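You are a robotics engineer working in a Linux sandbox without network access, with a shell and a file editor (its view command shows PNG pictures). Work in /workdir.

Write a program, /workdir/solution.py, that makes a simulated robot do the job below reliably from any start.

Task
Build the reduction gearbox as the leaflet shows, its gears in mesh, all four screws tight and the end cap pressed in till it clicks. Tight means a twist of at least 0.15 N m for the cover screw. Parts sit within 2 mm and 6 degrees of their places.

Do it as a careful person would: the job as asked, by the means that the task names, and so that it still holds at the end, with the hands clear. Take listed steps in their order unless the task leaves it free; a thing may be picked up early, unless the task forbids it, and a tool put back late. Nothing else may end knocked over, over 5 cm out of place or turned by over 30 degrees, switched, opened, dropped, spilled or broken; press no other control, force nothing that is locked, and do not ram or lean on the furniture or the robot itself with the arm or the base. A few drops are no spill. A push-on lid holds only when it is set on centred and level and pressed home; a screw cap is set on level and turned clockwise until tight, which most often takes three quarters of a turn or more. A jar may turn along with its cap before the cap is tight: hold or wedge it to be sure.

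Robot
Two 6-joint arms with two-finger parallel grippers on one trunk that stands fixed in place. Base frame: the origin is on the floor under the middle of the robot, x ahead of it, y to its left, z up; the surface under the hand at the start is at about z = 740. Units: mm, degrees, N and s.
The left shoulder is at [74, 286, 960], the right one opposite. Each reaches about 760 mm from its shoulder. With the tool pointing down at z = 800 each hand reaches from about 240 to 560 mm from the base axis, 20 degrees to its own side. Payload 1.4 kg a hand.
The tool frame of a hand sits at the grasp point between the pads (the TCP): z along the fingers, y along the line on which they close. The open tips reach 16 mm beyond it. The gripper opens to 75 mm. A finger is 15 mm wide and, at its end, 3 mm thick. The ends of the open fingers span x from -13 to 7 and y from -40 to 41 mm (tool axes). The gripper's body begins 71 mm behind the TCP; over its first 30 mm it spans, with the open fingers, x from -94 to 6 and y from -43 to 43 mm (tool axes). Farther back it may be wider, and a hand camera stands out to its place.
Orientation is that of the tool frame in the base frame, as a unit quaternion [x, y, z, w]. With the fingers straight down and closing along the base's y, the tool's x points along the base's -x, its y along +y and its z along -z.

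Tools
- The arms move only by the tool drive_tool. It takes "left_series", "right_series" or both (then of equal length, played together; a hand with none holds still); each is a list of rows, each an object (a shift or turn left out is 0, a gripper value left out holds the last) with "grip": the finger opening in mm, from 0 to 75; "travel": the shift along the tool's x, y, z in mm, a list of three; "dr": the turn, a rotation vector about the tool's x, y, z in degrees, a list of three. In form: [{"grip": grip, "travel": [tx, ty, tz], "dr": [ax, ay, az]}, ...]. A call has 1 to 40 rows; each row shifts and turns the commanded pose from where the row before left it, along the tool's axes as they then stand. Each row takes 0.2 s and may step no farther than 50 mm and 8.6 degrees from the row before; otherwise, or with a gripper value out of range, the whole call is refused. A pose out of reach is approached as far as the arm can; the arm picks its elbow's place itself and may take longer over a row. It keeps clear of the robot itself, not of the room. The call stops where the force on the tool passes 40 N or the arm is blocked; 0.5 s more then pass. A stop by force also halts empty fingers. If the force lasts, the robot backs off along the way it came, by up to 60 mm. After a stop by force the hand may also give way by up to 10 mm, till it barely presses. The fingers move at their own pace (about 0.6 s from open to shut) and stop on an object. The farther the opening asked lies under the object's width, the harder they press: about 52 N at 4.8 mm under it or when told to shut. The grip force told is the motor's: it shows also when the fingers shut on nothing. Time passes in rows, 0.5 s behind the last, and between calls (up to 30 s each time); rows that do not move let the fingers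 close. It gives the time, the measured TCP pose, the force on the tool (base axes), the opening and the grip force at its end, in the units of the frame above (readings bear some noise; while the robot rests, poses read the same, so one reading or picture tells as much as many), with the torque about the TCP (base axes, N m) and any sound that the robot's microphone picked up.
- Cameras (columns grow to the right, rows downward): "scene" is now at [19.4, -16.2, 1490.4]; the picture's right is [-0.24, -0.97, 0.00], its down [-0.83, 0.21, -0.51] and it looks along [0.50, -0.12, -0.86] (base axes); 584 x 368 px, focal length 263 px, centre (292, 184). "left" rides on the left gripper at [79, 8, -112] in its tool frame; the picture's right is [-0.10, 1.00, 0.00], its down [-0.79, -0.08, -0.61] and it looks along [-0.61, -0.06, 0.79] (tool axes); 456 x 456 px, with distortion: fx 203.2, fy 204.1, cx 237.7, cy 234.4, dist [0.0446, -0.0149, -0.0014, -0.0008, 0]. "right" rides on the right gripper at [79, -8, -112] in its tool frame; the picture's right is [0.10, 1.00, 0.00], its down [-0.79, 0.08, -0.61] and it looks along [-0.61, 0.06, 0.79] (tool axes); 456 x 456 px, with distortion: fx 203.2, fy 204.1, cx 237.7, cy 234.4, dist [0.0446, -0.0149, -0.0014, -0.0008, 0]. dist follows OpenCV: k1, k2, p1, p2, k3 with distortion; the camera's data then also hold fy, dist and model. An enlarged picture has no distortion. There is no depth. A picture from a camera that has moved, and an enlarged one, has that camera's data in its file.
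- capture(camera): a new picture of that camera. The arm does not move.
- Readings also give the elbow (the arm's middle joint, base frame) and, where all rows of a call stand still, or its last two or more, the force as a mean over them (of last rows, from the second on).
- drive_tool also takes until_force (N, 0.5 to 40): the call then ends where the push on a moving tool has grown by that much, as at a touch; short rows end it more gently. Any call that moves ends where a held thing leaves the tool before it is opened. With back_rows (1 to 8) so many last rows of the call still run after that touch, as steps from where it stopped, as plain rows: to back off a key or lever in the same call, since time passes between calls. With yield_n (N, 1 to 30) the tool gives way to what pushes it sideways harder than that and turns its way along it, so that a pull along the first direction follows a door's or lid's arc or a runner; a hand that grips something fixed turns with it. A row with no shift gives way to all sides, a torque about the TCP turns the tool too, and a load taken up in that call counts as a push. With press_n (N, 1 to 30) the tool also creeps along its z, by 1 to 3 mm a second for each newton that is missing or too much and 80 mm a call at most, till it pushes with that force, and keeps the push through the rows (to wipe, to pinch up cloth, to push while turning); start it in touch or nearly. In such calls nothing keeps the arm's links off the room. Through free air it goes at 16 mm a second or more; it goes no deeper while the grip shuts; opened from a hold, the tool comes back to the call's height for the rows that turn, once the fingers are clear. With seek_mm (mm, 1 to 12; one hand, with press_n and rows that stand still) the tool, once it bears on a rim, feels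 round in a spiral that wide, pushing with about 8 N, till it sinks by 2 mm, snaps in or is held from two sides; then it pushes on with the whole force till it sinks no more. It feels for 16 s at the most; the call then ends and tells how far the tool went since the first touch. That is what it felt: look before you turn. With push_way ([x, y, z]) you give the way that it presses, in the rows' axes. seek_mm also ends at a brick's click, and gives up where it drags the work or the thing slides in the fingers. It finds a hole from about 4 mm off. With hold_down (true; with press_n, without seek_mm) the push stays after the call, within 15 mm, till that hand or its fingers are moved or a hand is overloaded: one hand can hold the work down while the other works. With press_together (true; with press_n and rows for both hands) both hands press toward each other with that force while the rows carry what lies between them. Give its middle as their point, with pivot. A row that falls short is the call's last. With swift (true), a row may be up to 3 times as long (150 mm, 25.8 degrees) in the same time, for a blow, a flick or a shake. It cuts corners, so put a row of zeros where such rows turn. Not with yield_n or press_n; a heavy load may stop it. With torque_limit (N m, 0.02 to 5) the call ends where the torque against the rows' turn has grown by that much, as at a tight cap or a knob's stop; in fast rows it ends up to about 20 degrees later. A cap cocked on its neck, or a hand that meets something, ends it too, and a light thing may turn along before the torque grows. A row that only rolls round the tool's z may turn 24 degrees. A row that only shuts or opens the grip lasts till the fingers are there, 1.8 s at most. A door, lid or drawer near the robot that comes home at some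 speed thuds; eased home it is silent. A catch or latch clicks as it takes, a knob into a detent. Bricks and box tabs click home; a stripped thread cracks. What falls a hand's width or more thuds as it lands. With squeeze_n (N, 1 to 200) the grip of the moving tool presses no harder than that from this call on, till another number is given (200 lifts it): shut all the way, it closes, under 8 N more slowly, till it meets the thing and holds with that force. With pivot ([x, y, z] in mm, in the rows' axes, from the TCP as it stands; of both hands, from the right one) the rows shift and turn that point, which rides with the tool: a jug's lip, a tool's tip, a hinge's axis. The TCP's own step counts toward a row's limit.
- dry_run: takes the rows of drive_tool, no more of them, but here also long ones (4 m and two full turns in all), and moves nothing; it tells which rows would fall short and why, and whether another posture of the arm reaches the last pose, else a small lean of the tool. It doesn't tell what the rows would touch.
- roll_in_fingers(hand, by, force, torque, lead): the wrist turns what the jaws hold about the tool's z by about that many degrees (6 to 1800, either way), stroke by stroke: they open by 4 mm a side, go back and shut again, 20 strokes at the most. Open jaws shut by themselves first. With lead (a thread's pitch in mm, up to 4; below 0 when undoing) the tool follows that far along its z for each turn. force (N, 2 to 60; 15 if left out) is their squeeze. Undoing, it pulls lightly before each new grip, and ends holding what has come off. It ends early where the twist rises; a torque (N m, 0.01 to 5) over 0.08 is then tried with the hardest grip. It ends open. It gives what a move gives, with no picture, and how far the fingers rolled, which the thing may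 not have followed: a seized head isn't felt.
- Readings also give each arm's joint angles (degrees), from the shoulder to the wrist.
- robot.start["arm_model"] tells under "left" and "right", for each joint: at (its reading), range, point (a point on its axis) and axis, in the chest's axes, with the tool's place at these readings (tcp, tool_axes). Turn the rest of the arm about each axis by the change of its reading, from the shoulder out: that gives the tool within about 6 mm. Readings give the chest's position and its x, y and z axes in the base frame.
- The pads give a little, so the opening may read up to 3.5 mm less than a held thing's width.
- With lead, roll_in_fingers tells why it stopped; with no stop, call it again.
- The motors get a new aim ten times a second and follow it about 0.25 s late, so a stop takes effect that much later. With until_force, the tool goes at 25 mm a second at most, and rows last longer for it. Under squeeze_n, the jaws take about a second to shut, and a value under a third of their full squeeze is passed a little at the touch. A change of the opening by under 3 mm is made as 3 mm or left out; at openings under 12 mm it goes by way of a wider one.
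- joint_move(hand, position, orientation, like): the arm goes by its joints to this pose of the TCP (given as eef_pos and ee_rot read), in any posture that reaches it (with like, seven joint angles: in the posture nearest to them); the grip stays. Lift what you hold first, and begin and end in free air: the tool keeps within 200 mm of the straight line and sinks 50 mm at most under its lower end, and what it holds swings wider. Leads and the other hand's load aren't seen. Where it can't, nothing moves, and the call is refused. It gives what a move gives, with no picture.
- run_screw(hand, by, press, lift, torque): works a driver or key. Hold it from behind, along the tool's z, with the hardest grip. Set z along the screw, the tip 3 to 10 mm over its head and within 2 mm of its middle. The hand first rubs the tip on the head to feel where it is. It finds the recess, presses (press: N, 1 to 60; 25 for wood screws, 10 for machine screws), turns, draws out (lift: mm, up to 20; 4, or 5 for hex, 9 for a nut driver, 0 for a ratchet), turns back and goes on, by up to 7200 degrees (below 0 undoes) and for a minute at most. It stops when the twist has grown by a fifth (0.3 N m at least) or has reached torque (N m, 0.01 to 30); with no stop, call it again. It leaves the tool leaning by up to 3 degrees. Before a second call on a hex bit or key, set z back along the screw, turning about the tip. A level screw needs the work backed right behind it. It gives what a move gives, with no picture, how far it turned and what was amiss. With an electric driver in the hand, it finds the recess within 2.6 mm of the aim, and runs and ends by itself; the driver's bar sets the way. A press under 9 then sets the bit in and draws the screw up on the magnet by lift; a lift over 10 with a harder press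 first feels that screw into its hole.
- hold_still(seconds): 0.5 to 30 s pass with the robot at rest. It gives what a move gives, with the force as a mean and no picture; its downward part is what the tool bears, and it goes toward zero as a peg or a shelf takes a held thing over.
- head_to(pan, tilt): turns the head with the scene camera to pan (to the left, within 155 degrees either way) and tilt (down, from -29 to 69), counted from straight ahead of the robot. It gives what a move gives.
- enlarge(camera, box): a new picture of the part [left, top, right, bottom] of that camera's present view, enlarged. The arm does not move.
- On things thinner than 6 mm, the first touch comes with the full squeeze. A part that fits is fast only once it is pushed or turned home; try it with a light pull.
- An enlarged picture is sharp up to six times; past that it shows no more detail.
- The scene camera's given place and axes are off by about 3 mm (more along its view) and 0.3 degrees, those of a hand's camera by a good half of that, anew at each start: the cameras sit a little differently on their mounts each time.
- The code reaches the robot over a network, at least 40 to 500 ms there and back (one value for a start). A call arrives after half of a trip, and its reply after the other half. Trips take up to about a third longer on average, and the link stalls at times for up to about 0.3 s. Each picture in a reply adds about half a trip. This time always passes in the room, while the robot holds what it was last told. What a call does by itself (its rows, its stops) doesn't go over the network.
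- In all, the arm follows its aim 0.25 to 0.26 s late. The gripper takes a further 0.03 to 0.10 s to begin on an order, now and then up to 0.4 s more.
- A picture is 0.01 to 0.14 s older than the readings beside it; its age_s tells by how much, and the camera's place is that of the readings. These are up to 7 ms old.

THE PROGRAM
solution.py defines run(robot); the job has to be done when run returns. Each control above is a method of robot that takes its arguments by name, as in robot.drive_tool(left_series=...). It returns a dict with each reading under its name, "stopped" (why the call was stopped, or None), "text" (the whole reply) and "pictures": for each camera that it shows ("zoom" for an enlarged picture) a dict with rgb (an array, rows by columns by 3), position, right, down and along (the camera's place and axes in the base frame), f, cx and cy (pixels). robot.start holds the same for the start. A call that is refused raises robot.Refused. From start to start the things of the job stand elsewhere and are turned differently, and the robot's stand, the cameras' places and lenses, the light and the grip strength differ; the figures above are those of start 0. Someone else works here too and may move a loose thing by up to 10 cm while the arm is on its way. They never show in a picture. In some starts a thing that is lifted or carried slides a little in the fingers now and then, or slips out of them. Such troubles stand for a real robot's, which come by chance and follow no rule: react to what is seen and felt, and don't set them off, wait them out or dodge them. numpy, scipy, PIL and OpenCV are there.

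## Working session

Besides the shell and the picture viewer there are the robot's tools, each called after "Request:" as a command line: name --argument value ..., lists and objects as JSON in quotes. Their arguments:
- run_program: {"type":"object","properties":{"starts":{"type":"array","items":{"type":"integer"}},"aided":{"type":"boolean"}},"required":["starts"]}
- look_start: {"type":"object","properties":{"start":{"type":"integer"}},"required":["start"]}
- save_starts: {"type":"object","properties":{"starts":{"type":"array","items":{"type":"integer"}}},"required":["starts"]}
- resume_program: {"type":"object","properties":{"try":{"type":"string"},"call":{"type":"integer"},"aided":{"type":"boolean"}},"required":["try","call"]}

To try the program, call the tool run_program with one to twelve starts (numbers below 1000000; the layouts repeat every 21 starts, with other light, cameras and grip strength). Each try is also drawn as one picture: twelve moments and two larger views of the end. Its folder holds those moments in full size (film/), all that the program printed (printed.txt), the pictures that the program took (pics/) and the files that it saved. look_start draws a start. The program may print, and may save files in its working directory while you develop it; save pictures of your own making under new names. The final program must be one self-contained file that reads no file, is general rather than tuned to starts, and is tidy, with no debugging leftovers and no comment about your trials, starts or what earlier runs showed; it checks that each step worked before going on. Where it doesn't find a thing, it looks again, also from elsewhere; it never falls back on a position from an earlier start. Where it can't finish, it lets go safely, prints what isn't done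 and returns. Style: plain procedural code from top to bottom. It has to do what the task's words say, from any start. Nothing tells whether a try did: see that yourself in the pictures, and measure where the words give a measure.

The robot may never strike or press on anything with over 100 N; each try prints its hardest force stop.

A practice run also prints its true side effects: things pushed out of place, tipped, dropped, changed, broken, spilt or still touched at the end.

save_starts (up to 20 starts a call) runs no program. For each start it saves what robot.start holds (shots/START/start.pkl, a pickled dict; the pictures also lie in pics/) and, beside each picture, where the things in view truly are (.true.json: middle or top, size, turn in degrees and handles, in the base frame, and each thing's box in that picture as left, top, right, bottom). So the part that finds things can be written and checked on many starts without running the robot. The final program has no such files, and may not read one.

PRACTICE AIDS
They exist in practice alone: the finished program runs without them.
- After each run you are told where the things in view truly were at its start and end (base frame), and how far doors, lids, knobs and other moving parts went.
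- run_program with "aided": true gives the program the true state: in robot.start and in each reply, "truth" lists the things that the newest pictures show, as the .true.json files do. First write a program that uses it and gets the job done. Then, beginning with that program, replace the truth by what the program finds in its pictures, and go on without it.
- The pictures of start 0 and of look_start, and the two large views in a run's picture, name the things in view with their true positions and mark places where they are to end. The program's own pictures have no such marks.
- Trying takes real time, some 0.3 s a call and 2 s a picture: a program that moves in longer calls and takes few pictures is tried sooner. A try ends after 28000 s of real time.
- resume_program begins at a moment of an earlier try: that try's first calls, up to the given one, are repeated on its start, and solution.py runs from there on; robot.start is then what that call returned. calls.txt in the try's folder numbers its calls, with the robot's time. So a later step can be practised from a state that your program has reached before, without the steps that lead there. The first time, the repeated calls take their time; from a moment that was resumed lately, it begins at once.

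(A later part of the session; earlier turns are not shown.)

```bash
cd /workdir; python lg.py 033_100 033_101 033_103 033_106 033_107 033_108 | cut -c1-200
```

```text
##### 033_100
[2 1s] STEP 0
  [20 42s] SLIDE plan housing left 8.3 [583. 41.] -> [463. 1.] yaw 56 -> 86 w 14 at [-87. -0.] tilt 35 ['bearing'] 2.1s
  [28 69s] SET DOWN [444. 513. 740.] lean 0
  [34 79s] SLIDE plan housing left 6.3 [583. 41.] -> [463. 1.] yaw 56 -> 86 w 14 at [-87. -0.] tilt 35 [] 1.8s
[80 174s] STEP 1 bearing [104 209s] STEP 2 bearing [127 239s] STEP 3 bearing [156 268s] STEP 4 output [187 309s] STEP 5 cluster [220 351s] STEP 6 pinion
  [241 376s] WIGGLE from [ 1.2 -0.8 3.2]
  [243 384s] WIGGLE from [ 2.4 -1.8 5.7]
  [245 391s] sink -1 BLOCKED [-1.95 0.43 13.39] lean 0.4 [0.2, 0.0, -3.1]
  [256 400s] WIGGLE from [ 0.6 -1.1 3.1]
[263 411s] STEP 7 cover
  [263 411s] SLIDE plan cover right 6.2 [ 736. -273.] -> [ 696. -273.] yaw 2 -> 2 w 8.5 at [-56. -14.] tilt 42 [] 4.2s
  [266 430s] look r cover q 0.54 [-0. -3.6 1.3 -0.1 0. -0.2]
  [307 494s] WIGGLE from [ 1.2 -0.6 2.8]
  [309 501s] WIGGLE from [2.1 0.2 5.6]
[313 510s] STEP 8 bearing
  [326 533s] look l gearbox q 0.51 [-0.3 0.4 1. 0. 0.3 -0.2]
  [328 537s] look l gearbox q 0.51 [-0.7 0. 0.9 -0.1 0.5 -0.1]
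  [329 537s] look l gearbox q 0.52 [-0.5 0.1 1. -0. 0.5 -0. ]
  [331 539s] look l gearbox q 0.50 [-0.3 0.4 1.2 0.1 0.2 0.2]
  [333 541s] look l gearbox q 0.51 [-0.9 0.2 0.9 -0. 0.3 -0.2]
  [335 543s] look l gearbox q 0.51 [-0.2 0.1 0.7 0.2 0.3 -0.1]
  [337 546s] look l gearbox q 0.50 [-0.9 0.3 0.8 0.1 0.3 0.1]
  [343 554s] look l gearbox q 0.49 [-0.9 0.4 1.4 0.1 0.2 -0.1]
[357 570s] STEP 9 bearing [394 616s] STEP 10 bearing [431 667s] STEP 11 screw
  [431 667s] plan screw [ 589. -125. 743.] lean 78 left cost inf final w 13 gap 6 tilts -78 0 0.7s
  [431 667s] plan screw [ 585. -186. 743.] lean 78 left cost inf final w 13 gap 6 tilts -78 0 0.6s
  [431 667s] plan screw [ 460. -207. 743.] lean 79 right cost 4.13 stage [374. -92. 744.] lean 79 w 13 gap 6 tilts -1 -1 2.3s
  [431 667s] plan screw [ 402. -391. 743.] lean 78 right cost 4.63 stage [366. 91. 743.] lean 78 w 13 gap 6 tilts 28 28 1.8s
  [438 692s] SET DOWN [374. -92. 744.] lean 79 |13:T |1:T
[538 847s] STEP 12 screw
  [538 847s] plan screw [ 589. -125. 743.] lean 78 left cost inf final w 13 gap 6 tilts -78 0 0.4s
  [538 847s] plan screw [ 585. -186. 743.] lean 78 left cost inf final w 13 gap 6 tilts -78 0 0.4s
  [538 847s] plan screw [ 402. -391. 743.] lean 78 right cost 5.06 stage [375. -91. 743.] lean 78 w 13 gap 6 tilts 28 28 1.4s
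  [544 859s] SET DOWN [375. -91. 743.] lean 78 |11:T |1:T
[619 993s] STEP 13 screw
  [619 993s] plan screw [ 589. -125. 743.] lean 78 left cost inf final w 13 gap 6 tilts -78 0 0.7s
  [619 993s] plan screw [ 585. -186. 743.] lean 78 left cost inf final w 13 gap 6 tilts -78 0 0.4s
  [619 993s] SNATCH [ 589. -125. 743.] cost 5.54 right 24.000000000000004 [ 12. 3. 16. 112. 112. -28.] [ 404. -458.]
  [619 993s] RAKE plan [ 589. -125. 743.] cost inf
  [619 993s] SNATCH [ 585. -186. 743.] cost 5.55 right 15 [ 21. -0. 16. -174. 28. 23.] [ 422. -448.]
  [619 993s] RAKE plan [ 585. -186. 743.] cost inf
  [623 1006s] look r screw q 0.47 [ 2.7 -2.7 -0.2 -6.5 0. 1.6]
  [625 1009s] SET DOWN [ 404. -458. 743.] lean 78
  [630 1018s] plan screw [ 404. -458. 743.] lean 78 right cost 4.44 stage [379. -75. 743.] lean 78 w 13 gap 6 tilts 0 0 2.7s
  [636 1032s] SET DOWN [379. -75. 743.] lean 78
  [636 1032s] WIGGLE from [ 52.8 -359.2 -16.2] |14:T |1:T
[733 1201s] STEP 14 screw
  [733 1201s] plan screw [ 585. -186. 743.] lean 78 right cost 4.93 final w 13 gap 3 tilts 14 -63 1.6s
  [750 1240s] WIGGLE from [0.3 0.2 4.9] |11:T |1:T
[807 1356s] STEP 15 cap
  [837 1406s] HEARD snap
  [842 1417s] END built 15 troubles 0
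##### 033_101
[2 1s] STEP 0
  [20 43s] SLIDE plan housing right 10.3 [ 532. -187.] -> [432. -47.] yaw 87 -> 87 w 11 at [-0. 42.] tilt 0 ['bearing', 'bearing', 'output'] 3.2s
  [26 74s] SET DOWN [ 492. -374. 740.] lean 0
  [32 84s] SLIDE plan housing right 8.3 [ 532. -187.] -> [432. -47.] yaw 87 -> 87 w 11 at [-0. 42.] tilt 0 ['bearing', 'bearing'] 2.7s
  [40 96s] SET DOWN [485. 160. 740.] lean 0
  [46 104s] SLIDE plan housing right 6.3 [ 532. -187.] -> [432. -47.] yaw 87 -> 87 w 11 at [-0. 42.] tilt 0 ['bearing'] 2.4s
  [46 104s] plan bearing [ 429. -119. 740.] lean 0 left cost inf final w 28 gap 6 tilts 0 0 0.2s
  [46 104s] RAKE plan [ 429. -119. 740.] cost inf
  [46 104s] TROUBLE the bearing can't be grasped where it lies <fetch,relocate,prepare
  [62 146s] SLIDE plan housing right 6.3 [ 532. -186.] -> [432. -46.] yaw 87 -> 87 w 11 at [-0. 42.] tilt 0 ['bearing'] 2.7s
  [62 146s] plan bearing [ 428. -119. 740.] lean 0 left cost inf final w 28 gap 6 tilts 0 0 0.2s
  [62 146s] RAKE plan [ 428. -119. 740.] cost inf
  [62 146s] TROUBLE the bearing can't be grasped where it lies <fetch,relocate,prepare
  [78 198s] SLIDE plan housing right 6.3 [ 532. -186.] -> [432. -46.] yaw 88 -> 88 w 11 at [-0. 42.] tilt 0 ['bearing'] 2.8s
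  [78 198s] plan bearing [ 429. -119. 740.] lean 0 left cost inf final w 28 gap 6 tilts 0 0 0.2s
  [78 198s] RAKE plan [ 429. -119. 740.] cost inf
  [78 198s] TROUBLE the bearing can't be grasped where it lies <fetch,relocate,prepare
  [94 248s] SLIDE plan housing right 6.3 [ 532. -186.] -> [432. -46.] yaw 88 -> 88 w 11 at [-0. 42.] tilt 0 ['bearing'] 3.1s
  [94 248s] plan bearing [ 428. -118. 740.] lean 0 left cost inf final w 28 gap 6 tilts 0 0 0.2s
  [94 248s] RAKE plan [ 428. -118. 740.] cost inf
  [94 248s] TROUBLE the bearing can't be grasped where it lies <fetch,relocate,prepare
  [110 303s] SLIDE plan housing right 6.3 [ 532. -185.] -> [432. -45.] yaw 88 -> 88 w 11 at [-0. 42.] tilt 0 ['bearing'] 3.3s
  [110 303s] plan bearing [ 429. -118. 740.] lean 0 left cost inf final w 28 gap 6 tilts 0 0 0.2s
  [110 303s] RAKE plan [ 429. -118. 740.] cost inf
  [110 303s] TROUBLE the bearing can't be grasped where it lies <fetch,relocate,prepare
  [126 362s] SLIDE plan housing right 6.3 [ 531. -185.] -> [431. -45.] yaw 88 -> 88 w 11 at [-0. 42.] tilt 0 ['bearing'] 4.0s
  [126 362s] plan bearing [ 428. -118. 740.] lean 0 left cost inf final w 28 gap 6 tilts 0 0 0.2s
  [126 362s] RAKE plan [ 428. -118. 740.] cost inf
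  [126 362s] TROUBLE the bearing can't be grasped where it lies <fetch,relocate,prepare
  [127 386s] END built 0 troubles 6
##### 033_103
[2 1s] STEP 0
  [20 45s] SLIDE plan housing right 5.9 [ 520. -141.] -> [460. -41.] yaw 94 -> 94 w 11 at [-0. 42.] tilt 0 ['cluster'] 3.1s
  [26 76s] SET DOWN [ 431. -499. 740.] lean 0
  [32 87s] SLIDE plan housing right 3.9 [ 520. -141.] -> [460. -41.] yaw 94 -> 94 w 11 at [-0. 42.] tilt 0 [] 2.7s
[80 183s] STEP 1 bearing [100 215s] STEP 2 bearing [132 251s] STEP 3 bearing [162 277s] STEP 4 output
  [162 277s] plan output [730. 222. 740.] lean 0 left cost 5.16 stage [352. -53. 740.] lean 0 w 11.6 gap 6 tilts 50 50 1.9s
  [168 288s] SET DOWN [352. -53. 740.] lean 0
[197 330s] STEP 5 cluster [221 357s] STEP 6 pinion
  [242 386s] WIGGLE from [ 1.2 -0.2 2.9]
  [244 394s] WIGGLE from [-0.1 0.1 3.1]
[250 403s] STEP 7 cover
  [250 403s] SLIDE plan cover right 4.4 [ 615. -376.] -> [ 555. -356.] yaw 78 -> 93 w 8.5 at [62. 6.] tilt 28 [] 4.7s
  [302 491s] WIGGLE from [-1. 0.1 3.2]
[306 500s] STEP 8 bearing
  [320 524s] look l gearbox q 0.54 [-0.2 -0.2 2.2 -0.2 0.1 -0.1]
  [322 527s] look l gearbox q 0.49 [-0.6 0.2 1.7 -0.2 0. -0.1]
  [324 529s] look l gearbox q 0.49 [-0.2 0.5 1.4 -0. 0. -0.1]
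  [326 531s] look l gearbox q 0.49 [-0.8 0.5 1.8 -0. -0. -0. ]
  [328 533s] look l gearbox q 0.52 [-0.4 0.6 2.2 -0. -0. -0.1]
  [334 541s] look l gearbox q 0.47 [ 0.3 -0.5 2.5 -0.1 -0.1 -0. ]
[349 568s] STEP 9 bearing [388 616s] STEP 10 bearing [425 664s] STEP 11 screw
  [425 664s] plan screw [ 400. -168. 744.] lean 79 right cost 11.51 stage [404. 142. 744.] lean 79 w 13 gap 3 tilts 42 42 2.1s |11:T |1:T
[508 810s] STEP 12 screw
  [508 810s] plan screw [ 400. -168. 744.] lean 79 left cost inf final w 13 gap 6 tilts -78 0 0.4s
  [508 810s] plan screw [ 309. -309. 743.] lean 79 right cost 4.08 stage [357. -64. 744.] lean 79 w 13 gap 6 tilts -1 -1 1.6s |12:T |1:T
[595 948s] STEP 13 screw
  [595 948s] plan screw [ 400. -168. 744.] lean 79 left cost inf final w 13 gap 6 tilts -78 0 0.7s
  [595 948s] plan screw [ 309. -309. 743.] lean 79 right cost 4.07 stage [356. -64. 744.] lean 79 w 13 gap 6 tilts -1 -1 3.0s
  [601 961s] SET DOWN [356. -64. 744.] lean 79 |14:T |1:T
[708 1133s] STEP 14 screw
  [708 1133s] plan screw [ 400. -168. 744.] lean 79 right cost 8.36 stage [404. 142. 744.] lean 79 w 13 gap 3 tilts 42 42 2.5s
  [708 1133s] SNATCH [ 400. -168. 743.] cost 6.00 right 25 [ 10. -3. 16. -70. 137. 17.] [ 364. -516.]
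  [708 1133s] RAKE plan [ 400. -168. 743.] cost 8.39 right [-17. 10. 0.] tilt 15
  [715 1156s] SET DOWN [ 364. -516. 743.] lean 78
  [720 1165s] plan screw [ 364. -516. 743.] lean 78 right cost 4.13 stage [358. -63. 743.] lean 78 w 13 gap 6 tilts 0 0 1.9s
  [722 1170s] REPLAN
  [722 1170s] plan screw [ 360. -517. 743.] lean 78 right cost 4.05 stage [358. -63. 743.] lean 78 w 13 gap 6 tilts -0 -0 1.9s
  [728 1180s] SET DOWN [358. -63. 743.] lean 78
  [758 1225s] WIGGLE from [4.1 3.7 3.5]
  [760 1232s] WIGGLE from [3. 3.6 5.8]
  [762 1239s] sink 8 BLOCKED [-3.31 0.9 16.84] lean 1.0 [1.5, 0.6, -0.9] |13:T |1:T
[839 1361s] STEP 15 cap
  [870 1398s] HEARD snap
  [875 1408s] END built 15 troubles 0
##### 033_106
[2 1s] STEP 0
  [30 70s] SLIDE plan housing left 3.0 [503. 80.] -> [403. 100.] yaw 6 -> -24 w 11 at [ 1. 42.] tilt 10 [] 3.3s
[80 186s] STEP 1 bearing
  [85 212s] look l bearing q 0.00 None
  [85 212s] TROUBLE the bearing isn't where it was <locate,pick,fetch
[118 255s] STEP 2 bearing [140 278s] STEP 3 bearing [166 304s] STEP 4 output [194 332s] STEP 5 cluster
  [211 350s] WIGGLE from [ 1.3 -0.5 4.3]
[217 360s] STEP 6 pinion
  [238 385s] WIGGLE from [2.5 0.2 4.8]
  [240 392s] sink 3 BLOCKED [ 0.62 1.24 13.57] lean 0.4 [0.4, -0.7, -2.7]
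[257 405s] STEP 7 cover
  [273 432s] look s cover q 0.35 None
  [273 432s] TROUBLE the cover isn't seen over the housing <sight,align,insert
  [273 432s] SET DOWN [ 428. -108. 740.] lean 0
[314 498s] STEP 8 bearing [347 540s] STEP 9 bearing [382 580s] STEP 10 bearing
  [382 580s] plan bearing [716. 401. 740.] lean 0 left cost 2.87 final w 28 gap 6 tilts 42 42 0.2s
[423 630s] STEP 11 screw
  [449 677s] look r gearbox q 0.52 [ 0.6 -0.9 1.9 0. 0.2 -0.1] |11:T |1:T
  [505 776s] look r gearbox q 0.53 [-2.2 0.9 2.1 -0. 0.1 0.4]
[506 776s] STEP 12 screw |12:T |1:T
  [589 920s] Traceback (most recent call last):
  ValueError: cannot reshape array of size 0 into shape (0,newaxis,2)
  [589 920s] END built 11 troubles 2
##### 033_107
[2 1s] STEP 0
  [30 79s] SLIDE plan housing right 4.0 [501. 8.] -> [441. 8.] yaw 91 -> 91 w 11 at [ 1. 42.] tilt 20 ['bearing'] 4.1s
  [30 79s] SLIDE plan housing right 4.0 [501. 8.] -> [441. 8.] yaw 91 -> 91 w 11 at [ 1. 42.] tilt 20 ['bearing'] 3.8s
  [30 79s] SLIDE plan housing right 4.0 [501. 8.] -> [441. 8.] yaw 91 -> 91 w 11 at [ 1. 42.] tilt 20 ['bearing'] 4.1s
[30 79s] STEP 1 bearing [48 129s] STEP 2 bearing [67 164s] STEP 3 bearing [93 196s] STEP 4 output [123 236s] STEP 5 cluster
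  [147 277s] WIGGLE from [3.6 0.3 3.5]
  [149 285s] sink 3 BLOCKED [-0.68 -2.23 14.57] lean 0.4 [0.7, 1.2, -5.6]
[162 299s] STEP 6 pinion
  [170 320s] STOP stopped in row 4 (left hand): the held thing left the tool; the commanded pose is now the
  [170 320s] TROUBLE stopped in row 4 (left hand): the held thing left the tool; the commanded pose is now the measured one <move,travel,insert
  [180 351s] look l pinion q 0.30 None
  [180 351s] TROUBLE the pinion isn't where it was <locate,pick,fetch
  [187 359s] SCAN pinion
  [189 381s] scanned [array([395., 343., 744.])]
  [191 390s] look l pinion q 0.36 None
  [191 390s] TROUBLE the pinion isn't where it was <locate,pick,fetch
  [200 422s] look l pinion q 0.37 None
  [200 422s] TROUBLE the pinion isn't where it was <locate,pick,fetch
  [207 430s] SCAN pinion
  [209 452s] scanned [array([418., 273., 757.])]
  [211 461s] look l pinion q 0.27 None
  [211 461s] TROUBLE the pinion isn't where it was <locate,pick,fetch
  [218 466s] plan pinion [419. 335. 744.] lean 66 right cost 2.53 final w 11.6 gap 6 tilts 50 -12 2.3s
  [221 497s] look r pinion q 0.30 None
  [221 497s] TROUBLE the pinion isn't where it was <locate,pick,fetch
  [223 508s] END built 5 troubles 6
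##### 033_108
[2 1s] STEP 0 [30 74s] STEP 1 bearing [52 112s] STEP 2 bearing [78 138s] STEP 3 bearing
  [105 173s] TROUBLE the bearing has missed its seat <
  [112 180s] plan bearing [468. -24. 751.] lean 22 right cost 4.04 final w 28 gap 3 tilts 13 35 0.2s
  [112 180s] plan bearing [643. 67. 740.] lean 0 left cost inf final w 28 gap 6 tilts 0 0 0.2s
  [112 180s] plan bearing [622. 142. 740.] lean 0 left cost inf final w 28 gap 6 tilts 0 0 0.2s
  [112 180s] plan bearing [416. 323. 740.] lean 0 left cost inf final w 28 gap 6 tilts 0 0 0.2s
[140 223s] STEP 4 output [173 262s] STEP 5 cluster [203 294s] STEP 6 pinion
  [225 322s] WIGGLE from [ 0.2 -0.4 3.2]
  [227 329s] WIGGLE from [ 1.8 -1.1 3.5]
[233 339s] STEP 7 cover
  [243 362s] WIGGLE from [ 119. -234. -99.2]
  [258 380s] WIGGLE from [-0.7 0.8 2.7]
[263 391s] STEP 8 bearing
  [277 418s] look l gearbox q 0.44 None
  [277 418s] TROUBLE the gearbox isn't seen where it was <look_at_gearbox,sight,align,insert
  [277 418s] SET DOWN [324. -25. 740.] lean 0
[323 491s] STEP 9 bearing [368 554s] STEP 10 bearing [411 609s] STEP 11 screw |11:T |1:T [494 761s] STEP 12 screw |12:T |1:T [576 900s] STEP 13 screw
  [576 900s] plan screw [ 473. -349. 743.] lean 77 right cost 2.83 final w 13 gap 6 tilts 35 -42 0.7s |16:T |1:T |1:T
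[679 1074s] STEP 14 screw
  [679 1074s] plan screw [ 398. -499. 743.] lean 79 right cost 2.55 final w 13 gap 6 tilts 37 -42 1.8s
  [705 1125s] WIGGLE from [ 0.5 -0.2 2.7] |11:T |1:T
[765 1240s] STEP 15 cap
  [794 1284s] HEARD snap
  [799 1295s] END built 15 troubles 2
```

```bash
cd /workdir && python lg.py 033_109 033_110 | cut -c1-200
```

```text
##### 033_109
[2 1s] STEP 0
  [20 44s] SLIDE plan housing right 10.3 [ 504. -191.] -> [ 404. -151.] yaw 61 -> 16 w 11 at [-0. 42.] tilt 0 ['screw', 'screw'] 3.0s
  [28 75s] SET DOWN [ 439. -560. 743.] lean 78
  [34 86s] SLIDE plan housing right 8.3 [ 504. -191.] -> [ 404. -151.] yaw 61 -> 16 w 11 at [-0. 42.] tilt 0 ['screw'] 3.1s
  [42 102s] SET DOWN [ 351. -551. 743.] lean 78
  [48 113s] SLIDE plan housing right 6.3 [ 504. -191.] -> [ 404. -151.] yaw 61 -> 16 w 11 at [-0. 42.] tilt 0 [] 3.0s
  [97 216s] SLIDE plan housing right 5.1 [ 417. -158.] -> [ 417. -158.] yaw 14 -> 14 w 11 at [ -0. -42.] tilt 0 [] 3.2s
  [97 216s] SLIDE plan housing right 5.1 [ 417. -158.] -> [ 417. -158.] yaw 14 -> 14 w 11 at [ -0. -42.] tilt 0 [] 3.1s
[97 216s] STEP 1 bearing [117 258s] STEP 2 bearing [143 288s] STEP 3 bearing [163 310s] STEP 4 output [196 355s] STEP 5 cluster [224 389s] STEP 6 pinion [251 433s] STEP 7 cover
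  [251 433s] SLIDE plan cover right 2.4 [ 571. -401.] -> [ 571. -401.] yaw 177 -> 162 w 8.5 at [57. 13.] tilt 10 [] 5.9s
  [295 507s] look s cover q 0.49 [-0.9 2.2 -0.4 0. -0. -0.5]
[300 513s] STEP 8 bearing [339 565s] STEP 9 bearing
  [361 593s] look r bearing q 0.30 None
  [361 593s] TROUBLE the bearing isn't seen in its seat <inspect
  [368 600s] SCAN bearing
  [385 657s] scanned [array([455., 294., 740.])]
  [428 731s] TROUBLE the bearing isn't home <
  [435 738s] SCAN bearing
  [452 796s] scanned [array([ 417., -158., 803.])]
  [465 813s] TROUBLE the bearing isn't home <
  [472 819s] SCAN bearing
  [489 875s] scanned [array([ 417., -158., 803.])]
  [502 892s] TROUBLE the bearing isn't home <
  [509 899s] SCAN bearing
  [526 954s] scanned [array([ 417., -157., 802.])]
  [539 971s] TROUBLE the bearing isn't home <
  [546 977s] SCAN bearing
  [563 1033s] scanned [array([ 417., -158., 803.])]
  [576 1050s] TROUBLE the bearing isn't home <
  [577 1056s] END built 8 troubles 6
##### 033_110
[2 1s] STEP 0
  [20 44s] SLIDE plan housing right 19.3 [684. -74.] -> [464. -14.] yaw 137 -> 92 w 14 at [87. 0.] tilt 42 ['bearing', 'bearing', 'cluster', 'cap'] 1.7s
  [28 72s] SET DOWN [ 473. -540. 740.] lean 0
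  [34 84s] SLIDE plan housing right 17.3 [684. -74.] -> [464. -14.] yaw 137 -> 92 w 14 at [87. 0.] tilt 42 ['bearing', 'bearing', 'cap'] 1.5s
  [40 97s] SET DOWN [ 449. -191. 740.] lean 0
  [46 106s] SLIDE plan housing right 15.3 [684. -74.] -> [464. -14.] yaw 137 -> 92 w 14 at [87. 0.] tilt 42 ['bearing', 'bearing'] 1.5s
  [48 111s] look r bearing q 0.00 None
  [48 111s] TROUBLE the bearing isn't where it was <locate,pick,fetch,relocate,prepare
  [64 151s] SLIDE plan housing right 14.7 [685. -74.] -> [485. -14.] yaw 136 -> 91 w 14 at [87. 0.] tilt 42 ['bearing', 'bearing'] 1.5s
  [70 173s] SET DOWN [ 443. -281. 740.] lean 0
  [76 182s] SLIDE plan housing right 12.7 [685. -74.] -> [485. -14.] yaw 136 -> 91 w 14 at [87. 0.] tilt 42 ['bearing'] 1.7s
  [87 197s] SET DOWN [ 460. -451. 740.] lean 0
  [93 209s] SLIDE plan housing right 10.7 [685. -74.] -> [485. -14.] yaw 136 -> 91 w 14 at [87. 0.] tilt 42 [] 1.5s
[143 316s] STEP 1 bearing [170 368s] STEP 2 bearing [201 402s] STEP 3 bearing [230 441s] STEP 4 output
  [230 441s] plan output [767. 84. 740.] lean 1 left cost 7.93 stage [535. 153. 740.] lean 0 w 11.6 gap 6 tilts 70 70 1.2s
  [237 463s] SET DOWN [535. 153. 740.] lean 0
[271 504s] STEP 5 cluster [302 547s] STEP 6 pinion [333 592s] STEP 7 cover
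  [333 592s] SLIDE plan cover right 6.8 [ 686. -363.] -> [ 666. -343.] yaw 100 -> 145 w 8.5 at [63. -4.] tilt 42 [] 3.1s
  [393 691s] WIGGLE from [-0.6 0.6 3.4]
[398 702s] STEP 8 bearing
  [420 738s] look l gearbox q 0.41 None
  [420 738s] TROUBLE the gearbox isn't seen where it was <look_at_gearbox,sight,align,insert
  [420 738s] SET DOWN [477. 160. 740.] lean 0
  [448 787s] look l gearbox q 0.49 [-0.2 -0.1 2.4 -0. 0.2 -0.1]
  [450 791s] look l gearbox q 0.48 [-1. -0. 2.7 -0.2 0.3 -0.2]
  [451 791s] look l gearbox q 0.47 [ 0.2 -0.2 3.6 -0.1 0.1 -0.3]
  [453 795s] look l gearbox q 0.51 [0.2 0.6 1.7 0.2 0.3 0.4]
  [455 797s] look l gearbox q 0.52 [-0.4 0.2 2.1 0. 0.3 0.1]
  [461 805s] look l gearbox q 0.54 [-0.1 -0.5 2.5 0. 0.3 -0.1]
  [464 809s] look l gearbox q 0.52 [-1.2 1.3 2.2 0.1 0.3 -0.1]
  [466 812s] look l gearbox q 0.54 [-1.1 0.8 2. 0.1 0.2 -0.2]
[475 823s] STEP 9 bearing
  [475 823s] plan bearing [787. 254. 740.] lean 0 left cost inf final w 28 gap 6 tilts 0 0 0.2s
  [502 865s] look r bearing q 0.39 None
  [502 865s] TROUBLE the bearing isn't seen in its seat <inspect
  [509 873s] SCAN bearing
  [524 923s] scanned [array([ 655., -344., 740.]), array([787., 254., 740.])]
  [526 928s] look r bearing q 0.00 None
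  [526 928s] TROUBLE the bearing isn't where it was <locate,pick,fetch
  [533 934s] SCAN bearing
  [548 984s] scanned [array([ 655., -344., 740.]), array([787., 254., 740.])]
  [548 984s] plan bearing [ 655. -344. 740.] lean 0 right cost 2.85 final w 28 gap 6 tilts 42 42 0.1s
  [550 989s] look r bearing q 0.00 None
  [550 989s] TROUBLE the bearing isn't where it was <locate,pick,fetch
  [557 995s] SCAN bearing
  [572 1044s] scanned [array([ 656., -343., 740.]), array([787., 254., 740.])]
  [572 1044s] plan bearing [ 656. -343. 740.] lean 0 right cost 3.87 final w 28 gap 6 tilts 42 42 0.2s
  [572 1044s] plan bearing [787. 254. 740.] lean 0 left cost inf final w 28 gap 6 tilts 0 0 0.2s
  [574 1050s] look r bearing q 0.00 None
  [574 1050s] TROUBLE the bearing isn't where it was <locate,pick,fetch
  [581 1057s] SCAN bearing
  [596 1108s] scanned [array([ 655., -343., 740.]), array([787., 254., 740.])]
  [596 1108s] plan bearing [ 655. -343. 740.] lean 0 right cost 4.85 final w 28 gap 6 tilts 42 42 0.2s
  [596 1108s] plan bearing [787. 254. 740.] lean 0 left cost inf final w 28 gap 6 tilts 0 0 0.2s
  [598 1113s] look r bearing q 0.00 None
  [598 1113s] TROUBLE the bearing isn't where it was <locate,pick,fetch
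  [605 1120s] SCAN bearing
  [620 1172s] scanned [array([ 657., -343., 740.]), array([787., 254., 740.])]
  [620 1172s] plan bearing [ 657. -343. 740.] lean 0 right cost 5.90 final w 28 gap 6 tilts 42 42 0.6s
  [620 1172s] plan bearing [787. 254. 740.] lean 0 left cost inf final w 28 gap 6 tilts 0 0 0.3s
  [622 1178s] look r bearing q 0.00 None
  [622 1178s] TROUBLE the bearing isn't where it was <locate,pick,fetch
  [623 1184s] END built 8 troubles 8
```

```bash
cd /workdir && grep -A32 "STEP 9" runs/033_start109/log.txt | cut -c1-170; grep -A34 "STEP 9" runs/033_start110/log.txt | cut -c1-170; python show.py 033_109 353-361 033_110 495-502 c5
```

```text
[339 565s] ==== STEP 9 bearing
[339 565s]  plan bearing [295. 151. 740.] lean 0 right cost 0.40 final w 28 gap 6 tilts 20 20 0.2s
[339 565s]  PICK bearing right
[341 571s]    look r bearing q 0.99 [3.5 3.  6.6 0.4 0.1 0. ]
[343 573s]    look r bearing q 0.98 [-0.5  0.4  0.1  0.2  0.3  0. ]
[345 576s]   picked 26.5 57.8 [ 0.5 -0.   0.8  0.1 -0.1 -0.1]
[347 579s]    look r bearing q 0.89 [ 0.5  0.9 -0.2  0.5 -0.3 -0. ]
[348 579s]    look r gearbox q 0.84 [ 0.7  1.4  1.4 -0.2 -0.   0. ]
[349 579s]    look r gearbox q 0.83 [-0.1 -0.2  1.3 -0.2 -0.   0. ]
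[351 583s]    look r gearbox q 0.81 [ 0.3 -0.3  1.1 -0.3 -0.1 -0. ]
[351 583s]   aligned 40 [ 0.08 -0.74 39.85] lean 0.3
[352 583s]    look r gearbox q 0.80 [ 0.  -0.2  1.1 -0.2 -0.1  0. ]
[354 586s]    look r gearbox q 0.83 [ 0.1  0.1  0.8  0.  -0.1  0.2]
[356 588s]    look r gearbox q 0.83 [ 0.2  0.1  0.7 -0.1 -0.1 -0. ]
[356 588s]   aligned 16 [ 0.01 -0.22 15.86] lean 0.4
[357 590s]   sink 9 ok [ 0.86 -1.01 10.56] lean 0.1 [0.7, 0.1, 0.9]
[357 590s]   let go 26.5
[360 593s]    look r gearbox q 0.83 [ 0.1 -1.4  0.9 -0.2 -0.  -0.3]
[361 593s]    look r bearing q 0.30 None
[361 593s] TROUBLE the bearing isn't seen in its seat < ['require', 'inspect', 'install', 'persist', 'run', 'run']
[368 600s]  SURVEY 10s yaw 14.6 hou[ 419 -158] bea[455 294] cap[546 -11] scr[ 341 -549]L76 scr[ 445 -389]L76 scr[ 427 -560]L76 scr[ 325 -386]L79
[368 600s]  SCAN bearing
[385 657s]  scanned [array([455., 294., 740.])]
[385 657s]  plan bearing [455. 294. 740.] lean 0 left cost 1.21 final w 28 gap 6 tilts 35 35 0.2s
[385 657s]  PICK bearing left
[388 669s]    look l bearing q 1.00 [-1.4  3.7 -5.3  0.6  0.5  0. ]
[390 670s]    look l bearing q 0.96 [ 0.4  0.  -0.4  0.2  0.2  0. ]
[392 673s]   picked 26.5 57.7 [-0.9 -0.  -0.4 -0.  -0.2  0.1]
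[394 678s]    look l bearing q 0.98 [-0.2 -0.1  0.5 -0.1 -0.  -0. ]
[395 678s]    look l gearbox q 0.78 [-0.8  1.2  1.5 -0.2  0.1  0. ]
[396 678s]    look l gearbox q 0.73 [ 0.7 -1.1  1.1 -0.4 -0.3  0.4]
[398 682s]    look l gearbox q 0.74 [-0.2 -0.4  1.2 -0.4 -0.3  0.1]
[400 684s]    look l gearbox q 0.73 [-1.2 -0.3  2.6 -0.3  0.1 -0.6]
[475 823s] ==== STEP 9 bearing
[475 823s]  plan bearing [787. 254. 740.] lean 0 left cost inf final w 28 gap 6 tilts 0 0 0.2s
[475 823s]  plan bearing [ 463. -449.  740.] lean 0 right cost 0.43 final w 28 gap 6 tilts 20 20 0.2s
[475 823s]  PICK bearing right
[478 837s]    look r bearing q 1.00 [-1.3 -1.5 -0.5 -0.4  0.3  0. ]
[480 839s]    look r bearing q 0.98 [ 0.1  0.6 -0.1 -0.3  0.   0. ]
[482 841s]    look r bearing q 0.98 [ 0.1  0.  -0.  -0.2 -0.1  0. ]
[484 844s]   picked 26.8 58.0 [ 0.1 -0.  -0.3  0.2  0.1 -0.5]
[486 848s]    look r bearing q 0.90 [-0.  -0.1  0.1 -0.  -0.   0. ]
[487 848s]    look r gearbox q 0.84 [-0.5 -1.6  1.1 -0.5 -0.4 -0. ]
[488 848s]    look r gearbox q 0.82 [ 0.4 -0.3  1.2 -0.5 -0.4 -0. ]
[488 848s]   aligned 40 [ 1.28  1.1  41.62] lean 0.4
[489 848s]    look r gearbox q 0.85 [ 0.3 -0.5  1.1 -0.5 -0.4 -0. ]
[491 853s]    look r gearbox q 0.73 [ 0.4 -0.4  1.  -0.4 -0.4  0.1]
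[493 855s]    look r gearbox q 0.77 [ 0.8 -0.   1.6 -0.3 -0.2 -0. ]
[495 857s]    look r gearbox q 0.77 [ 0.   0.   1.  -0.3 -0.3 -0. ]
[497 860s]    look r gearbox q 0.80 [ 1.3 -0.4  1.6 -0.3 -0.3  0. ]
[497 860s]   aligned 16 [-1.03 -0.52 14.1 ] lean 0.1
[498 862s]   sink 9 ok [-0.31  0.19 11.62] lean 0.1 [-2.6, -2.0, -0.2]
[498 862s]   let go 26.8
[501 865s]    look r gearbox q 0.74 [ 1.1 -0.   1.6 -0.6 -0.5  0.2]
[502 865s]    look r bearing q 0.39 None
[502 865s] TROUBLE the bearing isn't seen in its seat < ['require', 'inspect', 'install', 'persist', 'run', 'run']
[509 873s]  SURVEY 10s yaw 92.4 hou[496 -18] bea[787 254] cap[ 453 -190] scr[ 474 -369]L76 scr[ 551 -170]L77 scr[ 534 -286]L77 scr[ 474 -320]L78
[509 873s]  SCAN bearing
[524 923s]  scanned [array([ 655., -344.,  740.]), array([787., 254., 740.])]
[524 923s]  plan bearing [ 655. -344.  740.] lean 0 right cost 1.84 final w 28 gap 6 tilts 42 42 0.2s
[524 923s]  PICK bearing right
[526 928s]    look r bearing q 0.00 None
[526 928s] TROUBLE the bearing isn't where it was < ['require', 'locate', 'pick', 'fetch', 'install', 'persist']
[533 934s]  SURVEY 10s yaw 92.4 hou[496 -18] bea[787 254] cap[ 453 -190] scr[ 474 -369]L76 scr[ 551 -170]L77 scr[ 534 -286]L78 scr[ 474 -320]L78
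[533 934s]  SCAN bearing
[548 984s]  scanned [array([ 655., -344.,  740.]), array([787., 254., 740.])]
[548 984s]  plan bearing [ 655. -344.  740.] lean 0 right cost 2.85 final w 28 gap 6 tilts 42 42 0.1s
[548 984s]  PICK bearing right
```

View /workdir/v/a.png

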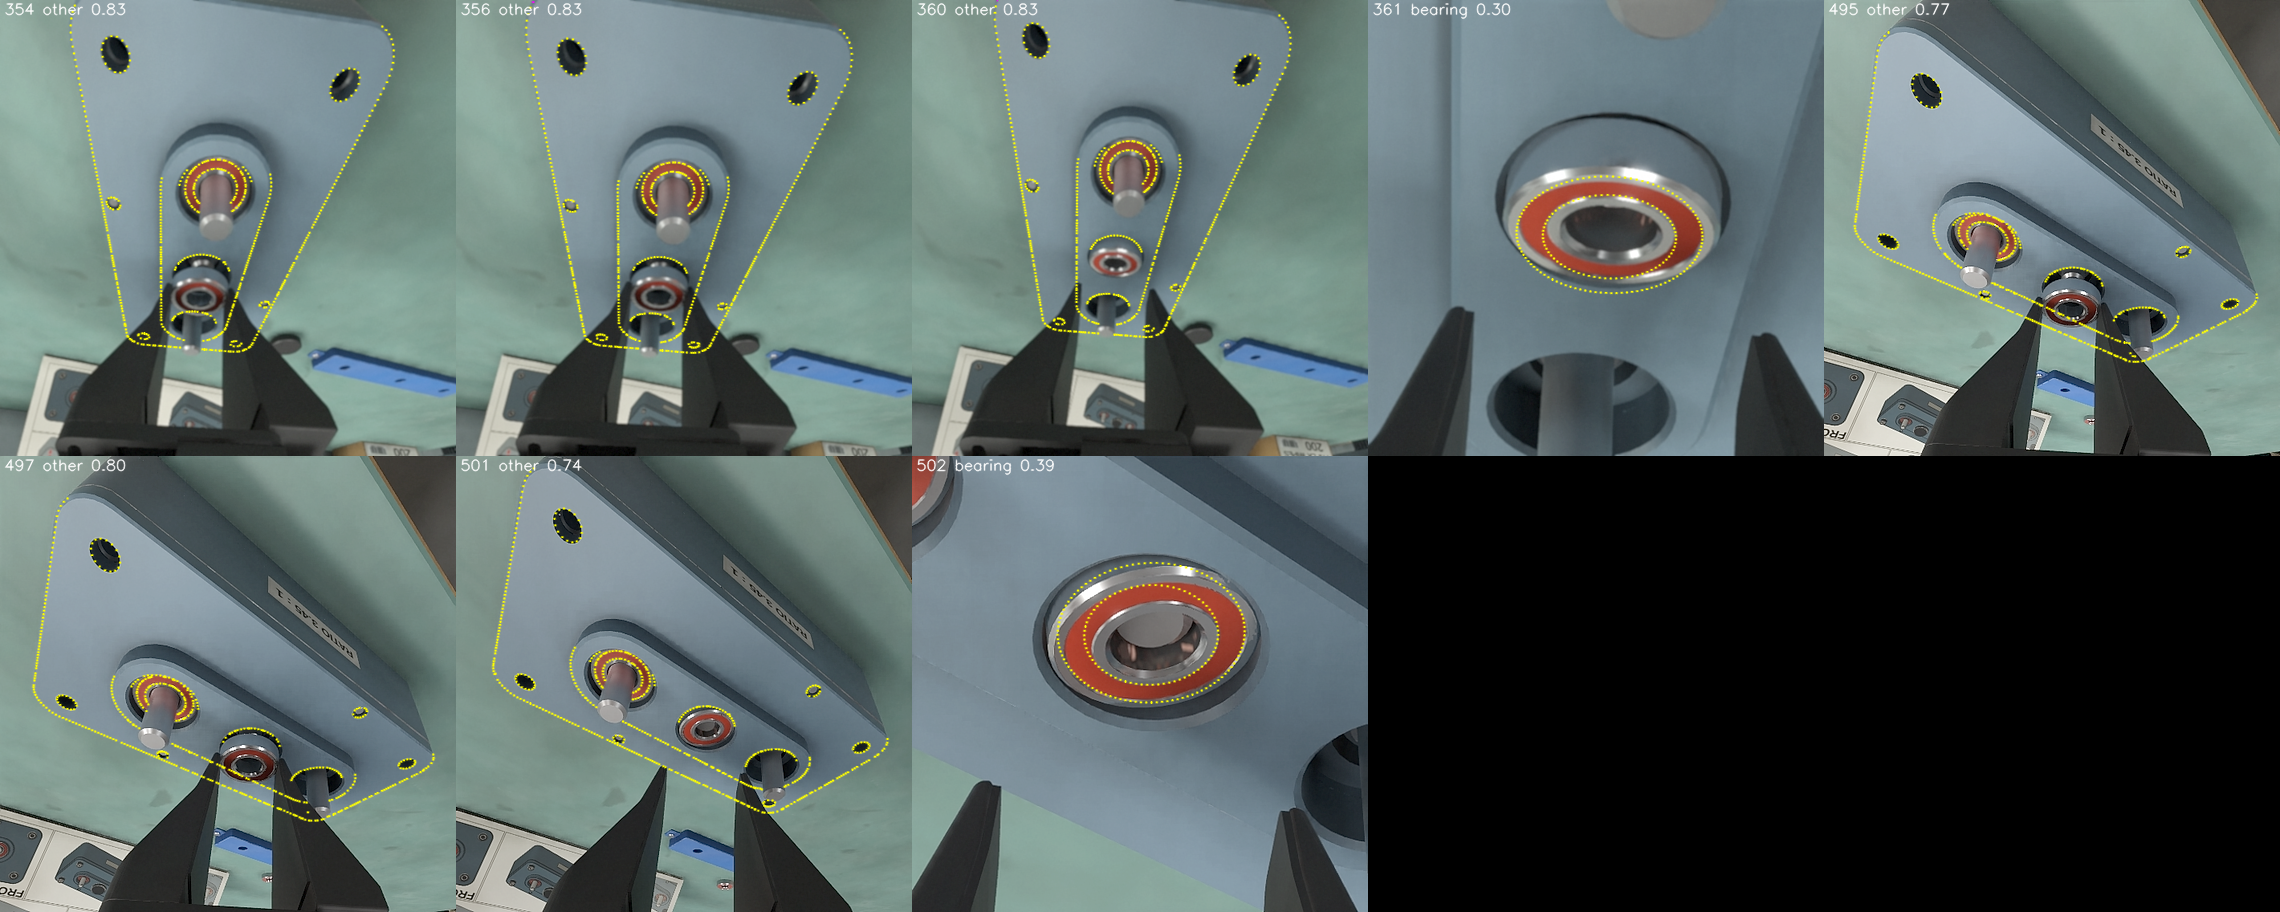

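```bash
cd /workdir && sed -n '/STEP 6/,$p' runs/033_start107/log.txt | cut -c1-230; python show.py 033_107 165 167 180 189 191 200 209 211 221 c5
```

```text
[162 299s] ==== STEP 6 pinion
[162 299s]  plan pinion [425. 250. 740.] lean 0 left cost 0.85 final w 11.6 gap 6 tilts 28 28 0.6s
[162 299s]  PICK pinion left
[165 313s]    look l pinion q 0.63 [ 0.1  1.4 -3.1 -0.1  0.5 -0. ]
[167 315s]    look l pinion q 0.59 [ 0.2  0.4 -0.1  0.1 -0.1  0. ]
[169 319s]   picked 10.5 50.4 [ 0.6 -0.  -0.   0.   0.3 -0. ]
[170 320s] STOP stopped in row 4 (left hand): the held thing left the tool; the commanded pose is now the 
[170 320s] TROUBLE stopped in row 4 (left hand): the held thing left the tool; the commanded pose is now the measured one < ['require', 'move', 'travel', 'insert', 'install', 'persist']
[178 326s]  SURVEY 14s yaw 90.6 hou[500   8] cov[ 723 -304] bea[467 352] bea[602 127] bea[409 329] cap[ 472 -122] pin[411 298]L65 scr[ 404 -225] scr[ 404 -270] scr[ 558 -131]L77 scr[ 335 -383]L78
[178 326s]  plan pinion [419. 333. 744.] lean 65 left cost 1.38 final w 11.6 gap 6 tilts -30 35 0.8s
[178 326s]  PICK pinion left
[180 351s]    look l pinion q 0.30 None
[180 351s] TROUBLE the pinion isn't where it was < ['require', 'locate', 'pick', 'fetch', 'install', 'persist']
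[187 359s]  SURVEY 13s yaw 90.6 hou[500   8] cov[ 723 -304] bea[467 352] bea[602 127] bea[409 329] cap[ 472 -122] scr[ 404 -225] scr[ 335 -383]L78 scr[ 558 -131]L77 scr[ 404 -270]
[187 359s]  SCAN pinion
[189 381s]  scanned [array([395., 343., 744.])]
[189 381s]  plan pinion [395. 343. 744.] lean 65 left cost 1.22 final w 11.6 gap 6 tilts -29 35 0.9s
[189 381s]  PICK pinion left
[191 390s]    look l pinion q 0.36 None
[191 390s] TROUBLE the pinion isn't where it was < ['require', 'locate', 'pick', 'fetch', 'install', 'persist']
[198 396s]  SURVEY 14s yaw 90.6 hou[500   8] cov[ 723 -304] bea[467 352] bea[602 127] bea[409 329] cap[ 472 -122] pin[410 297]L63 scr[ 404 -225] scr[ 558 -131]L77 scr[ 404 -270] scr[ 335 -383]L78
[198 396s]  plan pinion [419. 332. 745.] lean 63 left cost 2.36 final w 11.6 gap 6 tilts -28 35 0.8s
[198 396s]  PICK pinion left
[200 422s]    look l pinion q 0.37 None
[200 422s] TROUBLE the pinion isn't where it was < ['require', 'locate', 'pick', 'fetch', 'install', 'persist']
[207 430s]  SURVEY 13s yaw 90.6 hou[500   8] cov[ 723 -304] bea[467 352] bea[602 127] bea[409 329] cap[ 472 -122] scr[ 404 -225] scr[ 404 -270] scr[ 558 -131]L77 scr[ 335 -383]L78
[207 430s]  SCAN pinion
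[209 452s]  scanned [array([418., 273., 757.])]
[209 452s]  plan pinion [418. 273. 757.] lean 85 left cost 2.03 final w 11.6 gap 6 tilts -43 42 0.6s
[209 452s]  PICK pinion left
[211 461s]    look l pinion q 0.27 None
[211 461s] TROUBLE the pinion isn't where it was < ['require', 'locate', 'pick', 'fetch', 'install', 'persist']
[218 466s]  SURVEY 14s yaw 90.6 hou[500   8] cov[ 723 -304] bea[467 352] bea[602 127] bea[409 329] cap[ 472 -122] pin[411 299]L66 scr[ 404 -225] scr[ 558 -131]L77 scr[ 335 -383]L78 scr[ 404 -270]
[218 466s]  plan pinion [419. 335. 744.] lean 66 right cost 2.53 final w 11.6 gap 6 tilts 50 -12 2.3s
[218 466s]  PICK pinion right
[221 497s]    look r pinion q 0.30 None
[221 497s] TROUBLE the pinion isn't where it was < ['require', 'locate', 'pick', 'fetch', 'install', 'persist']
[223 508s] END built 5 troubles 6
```

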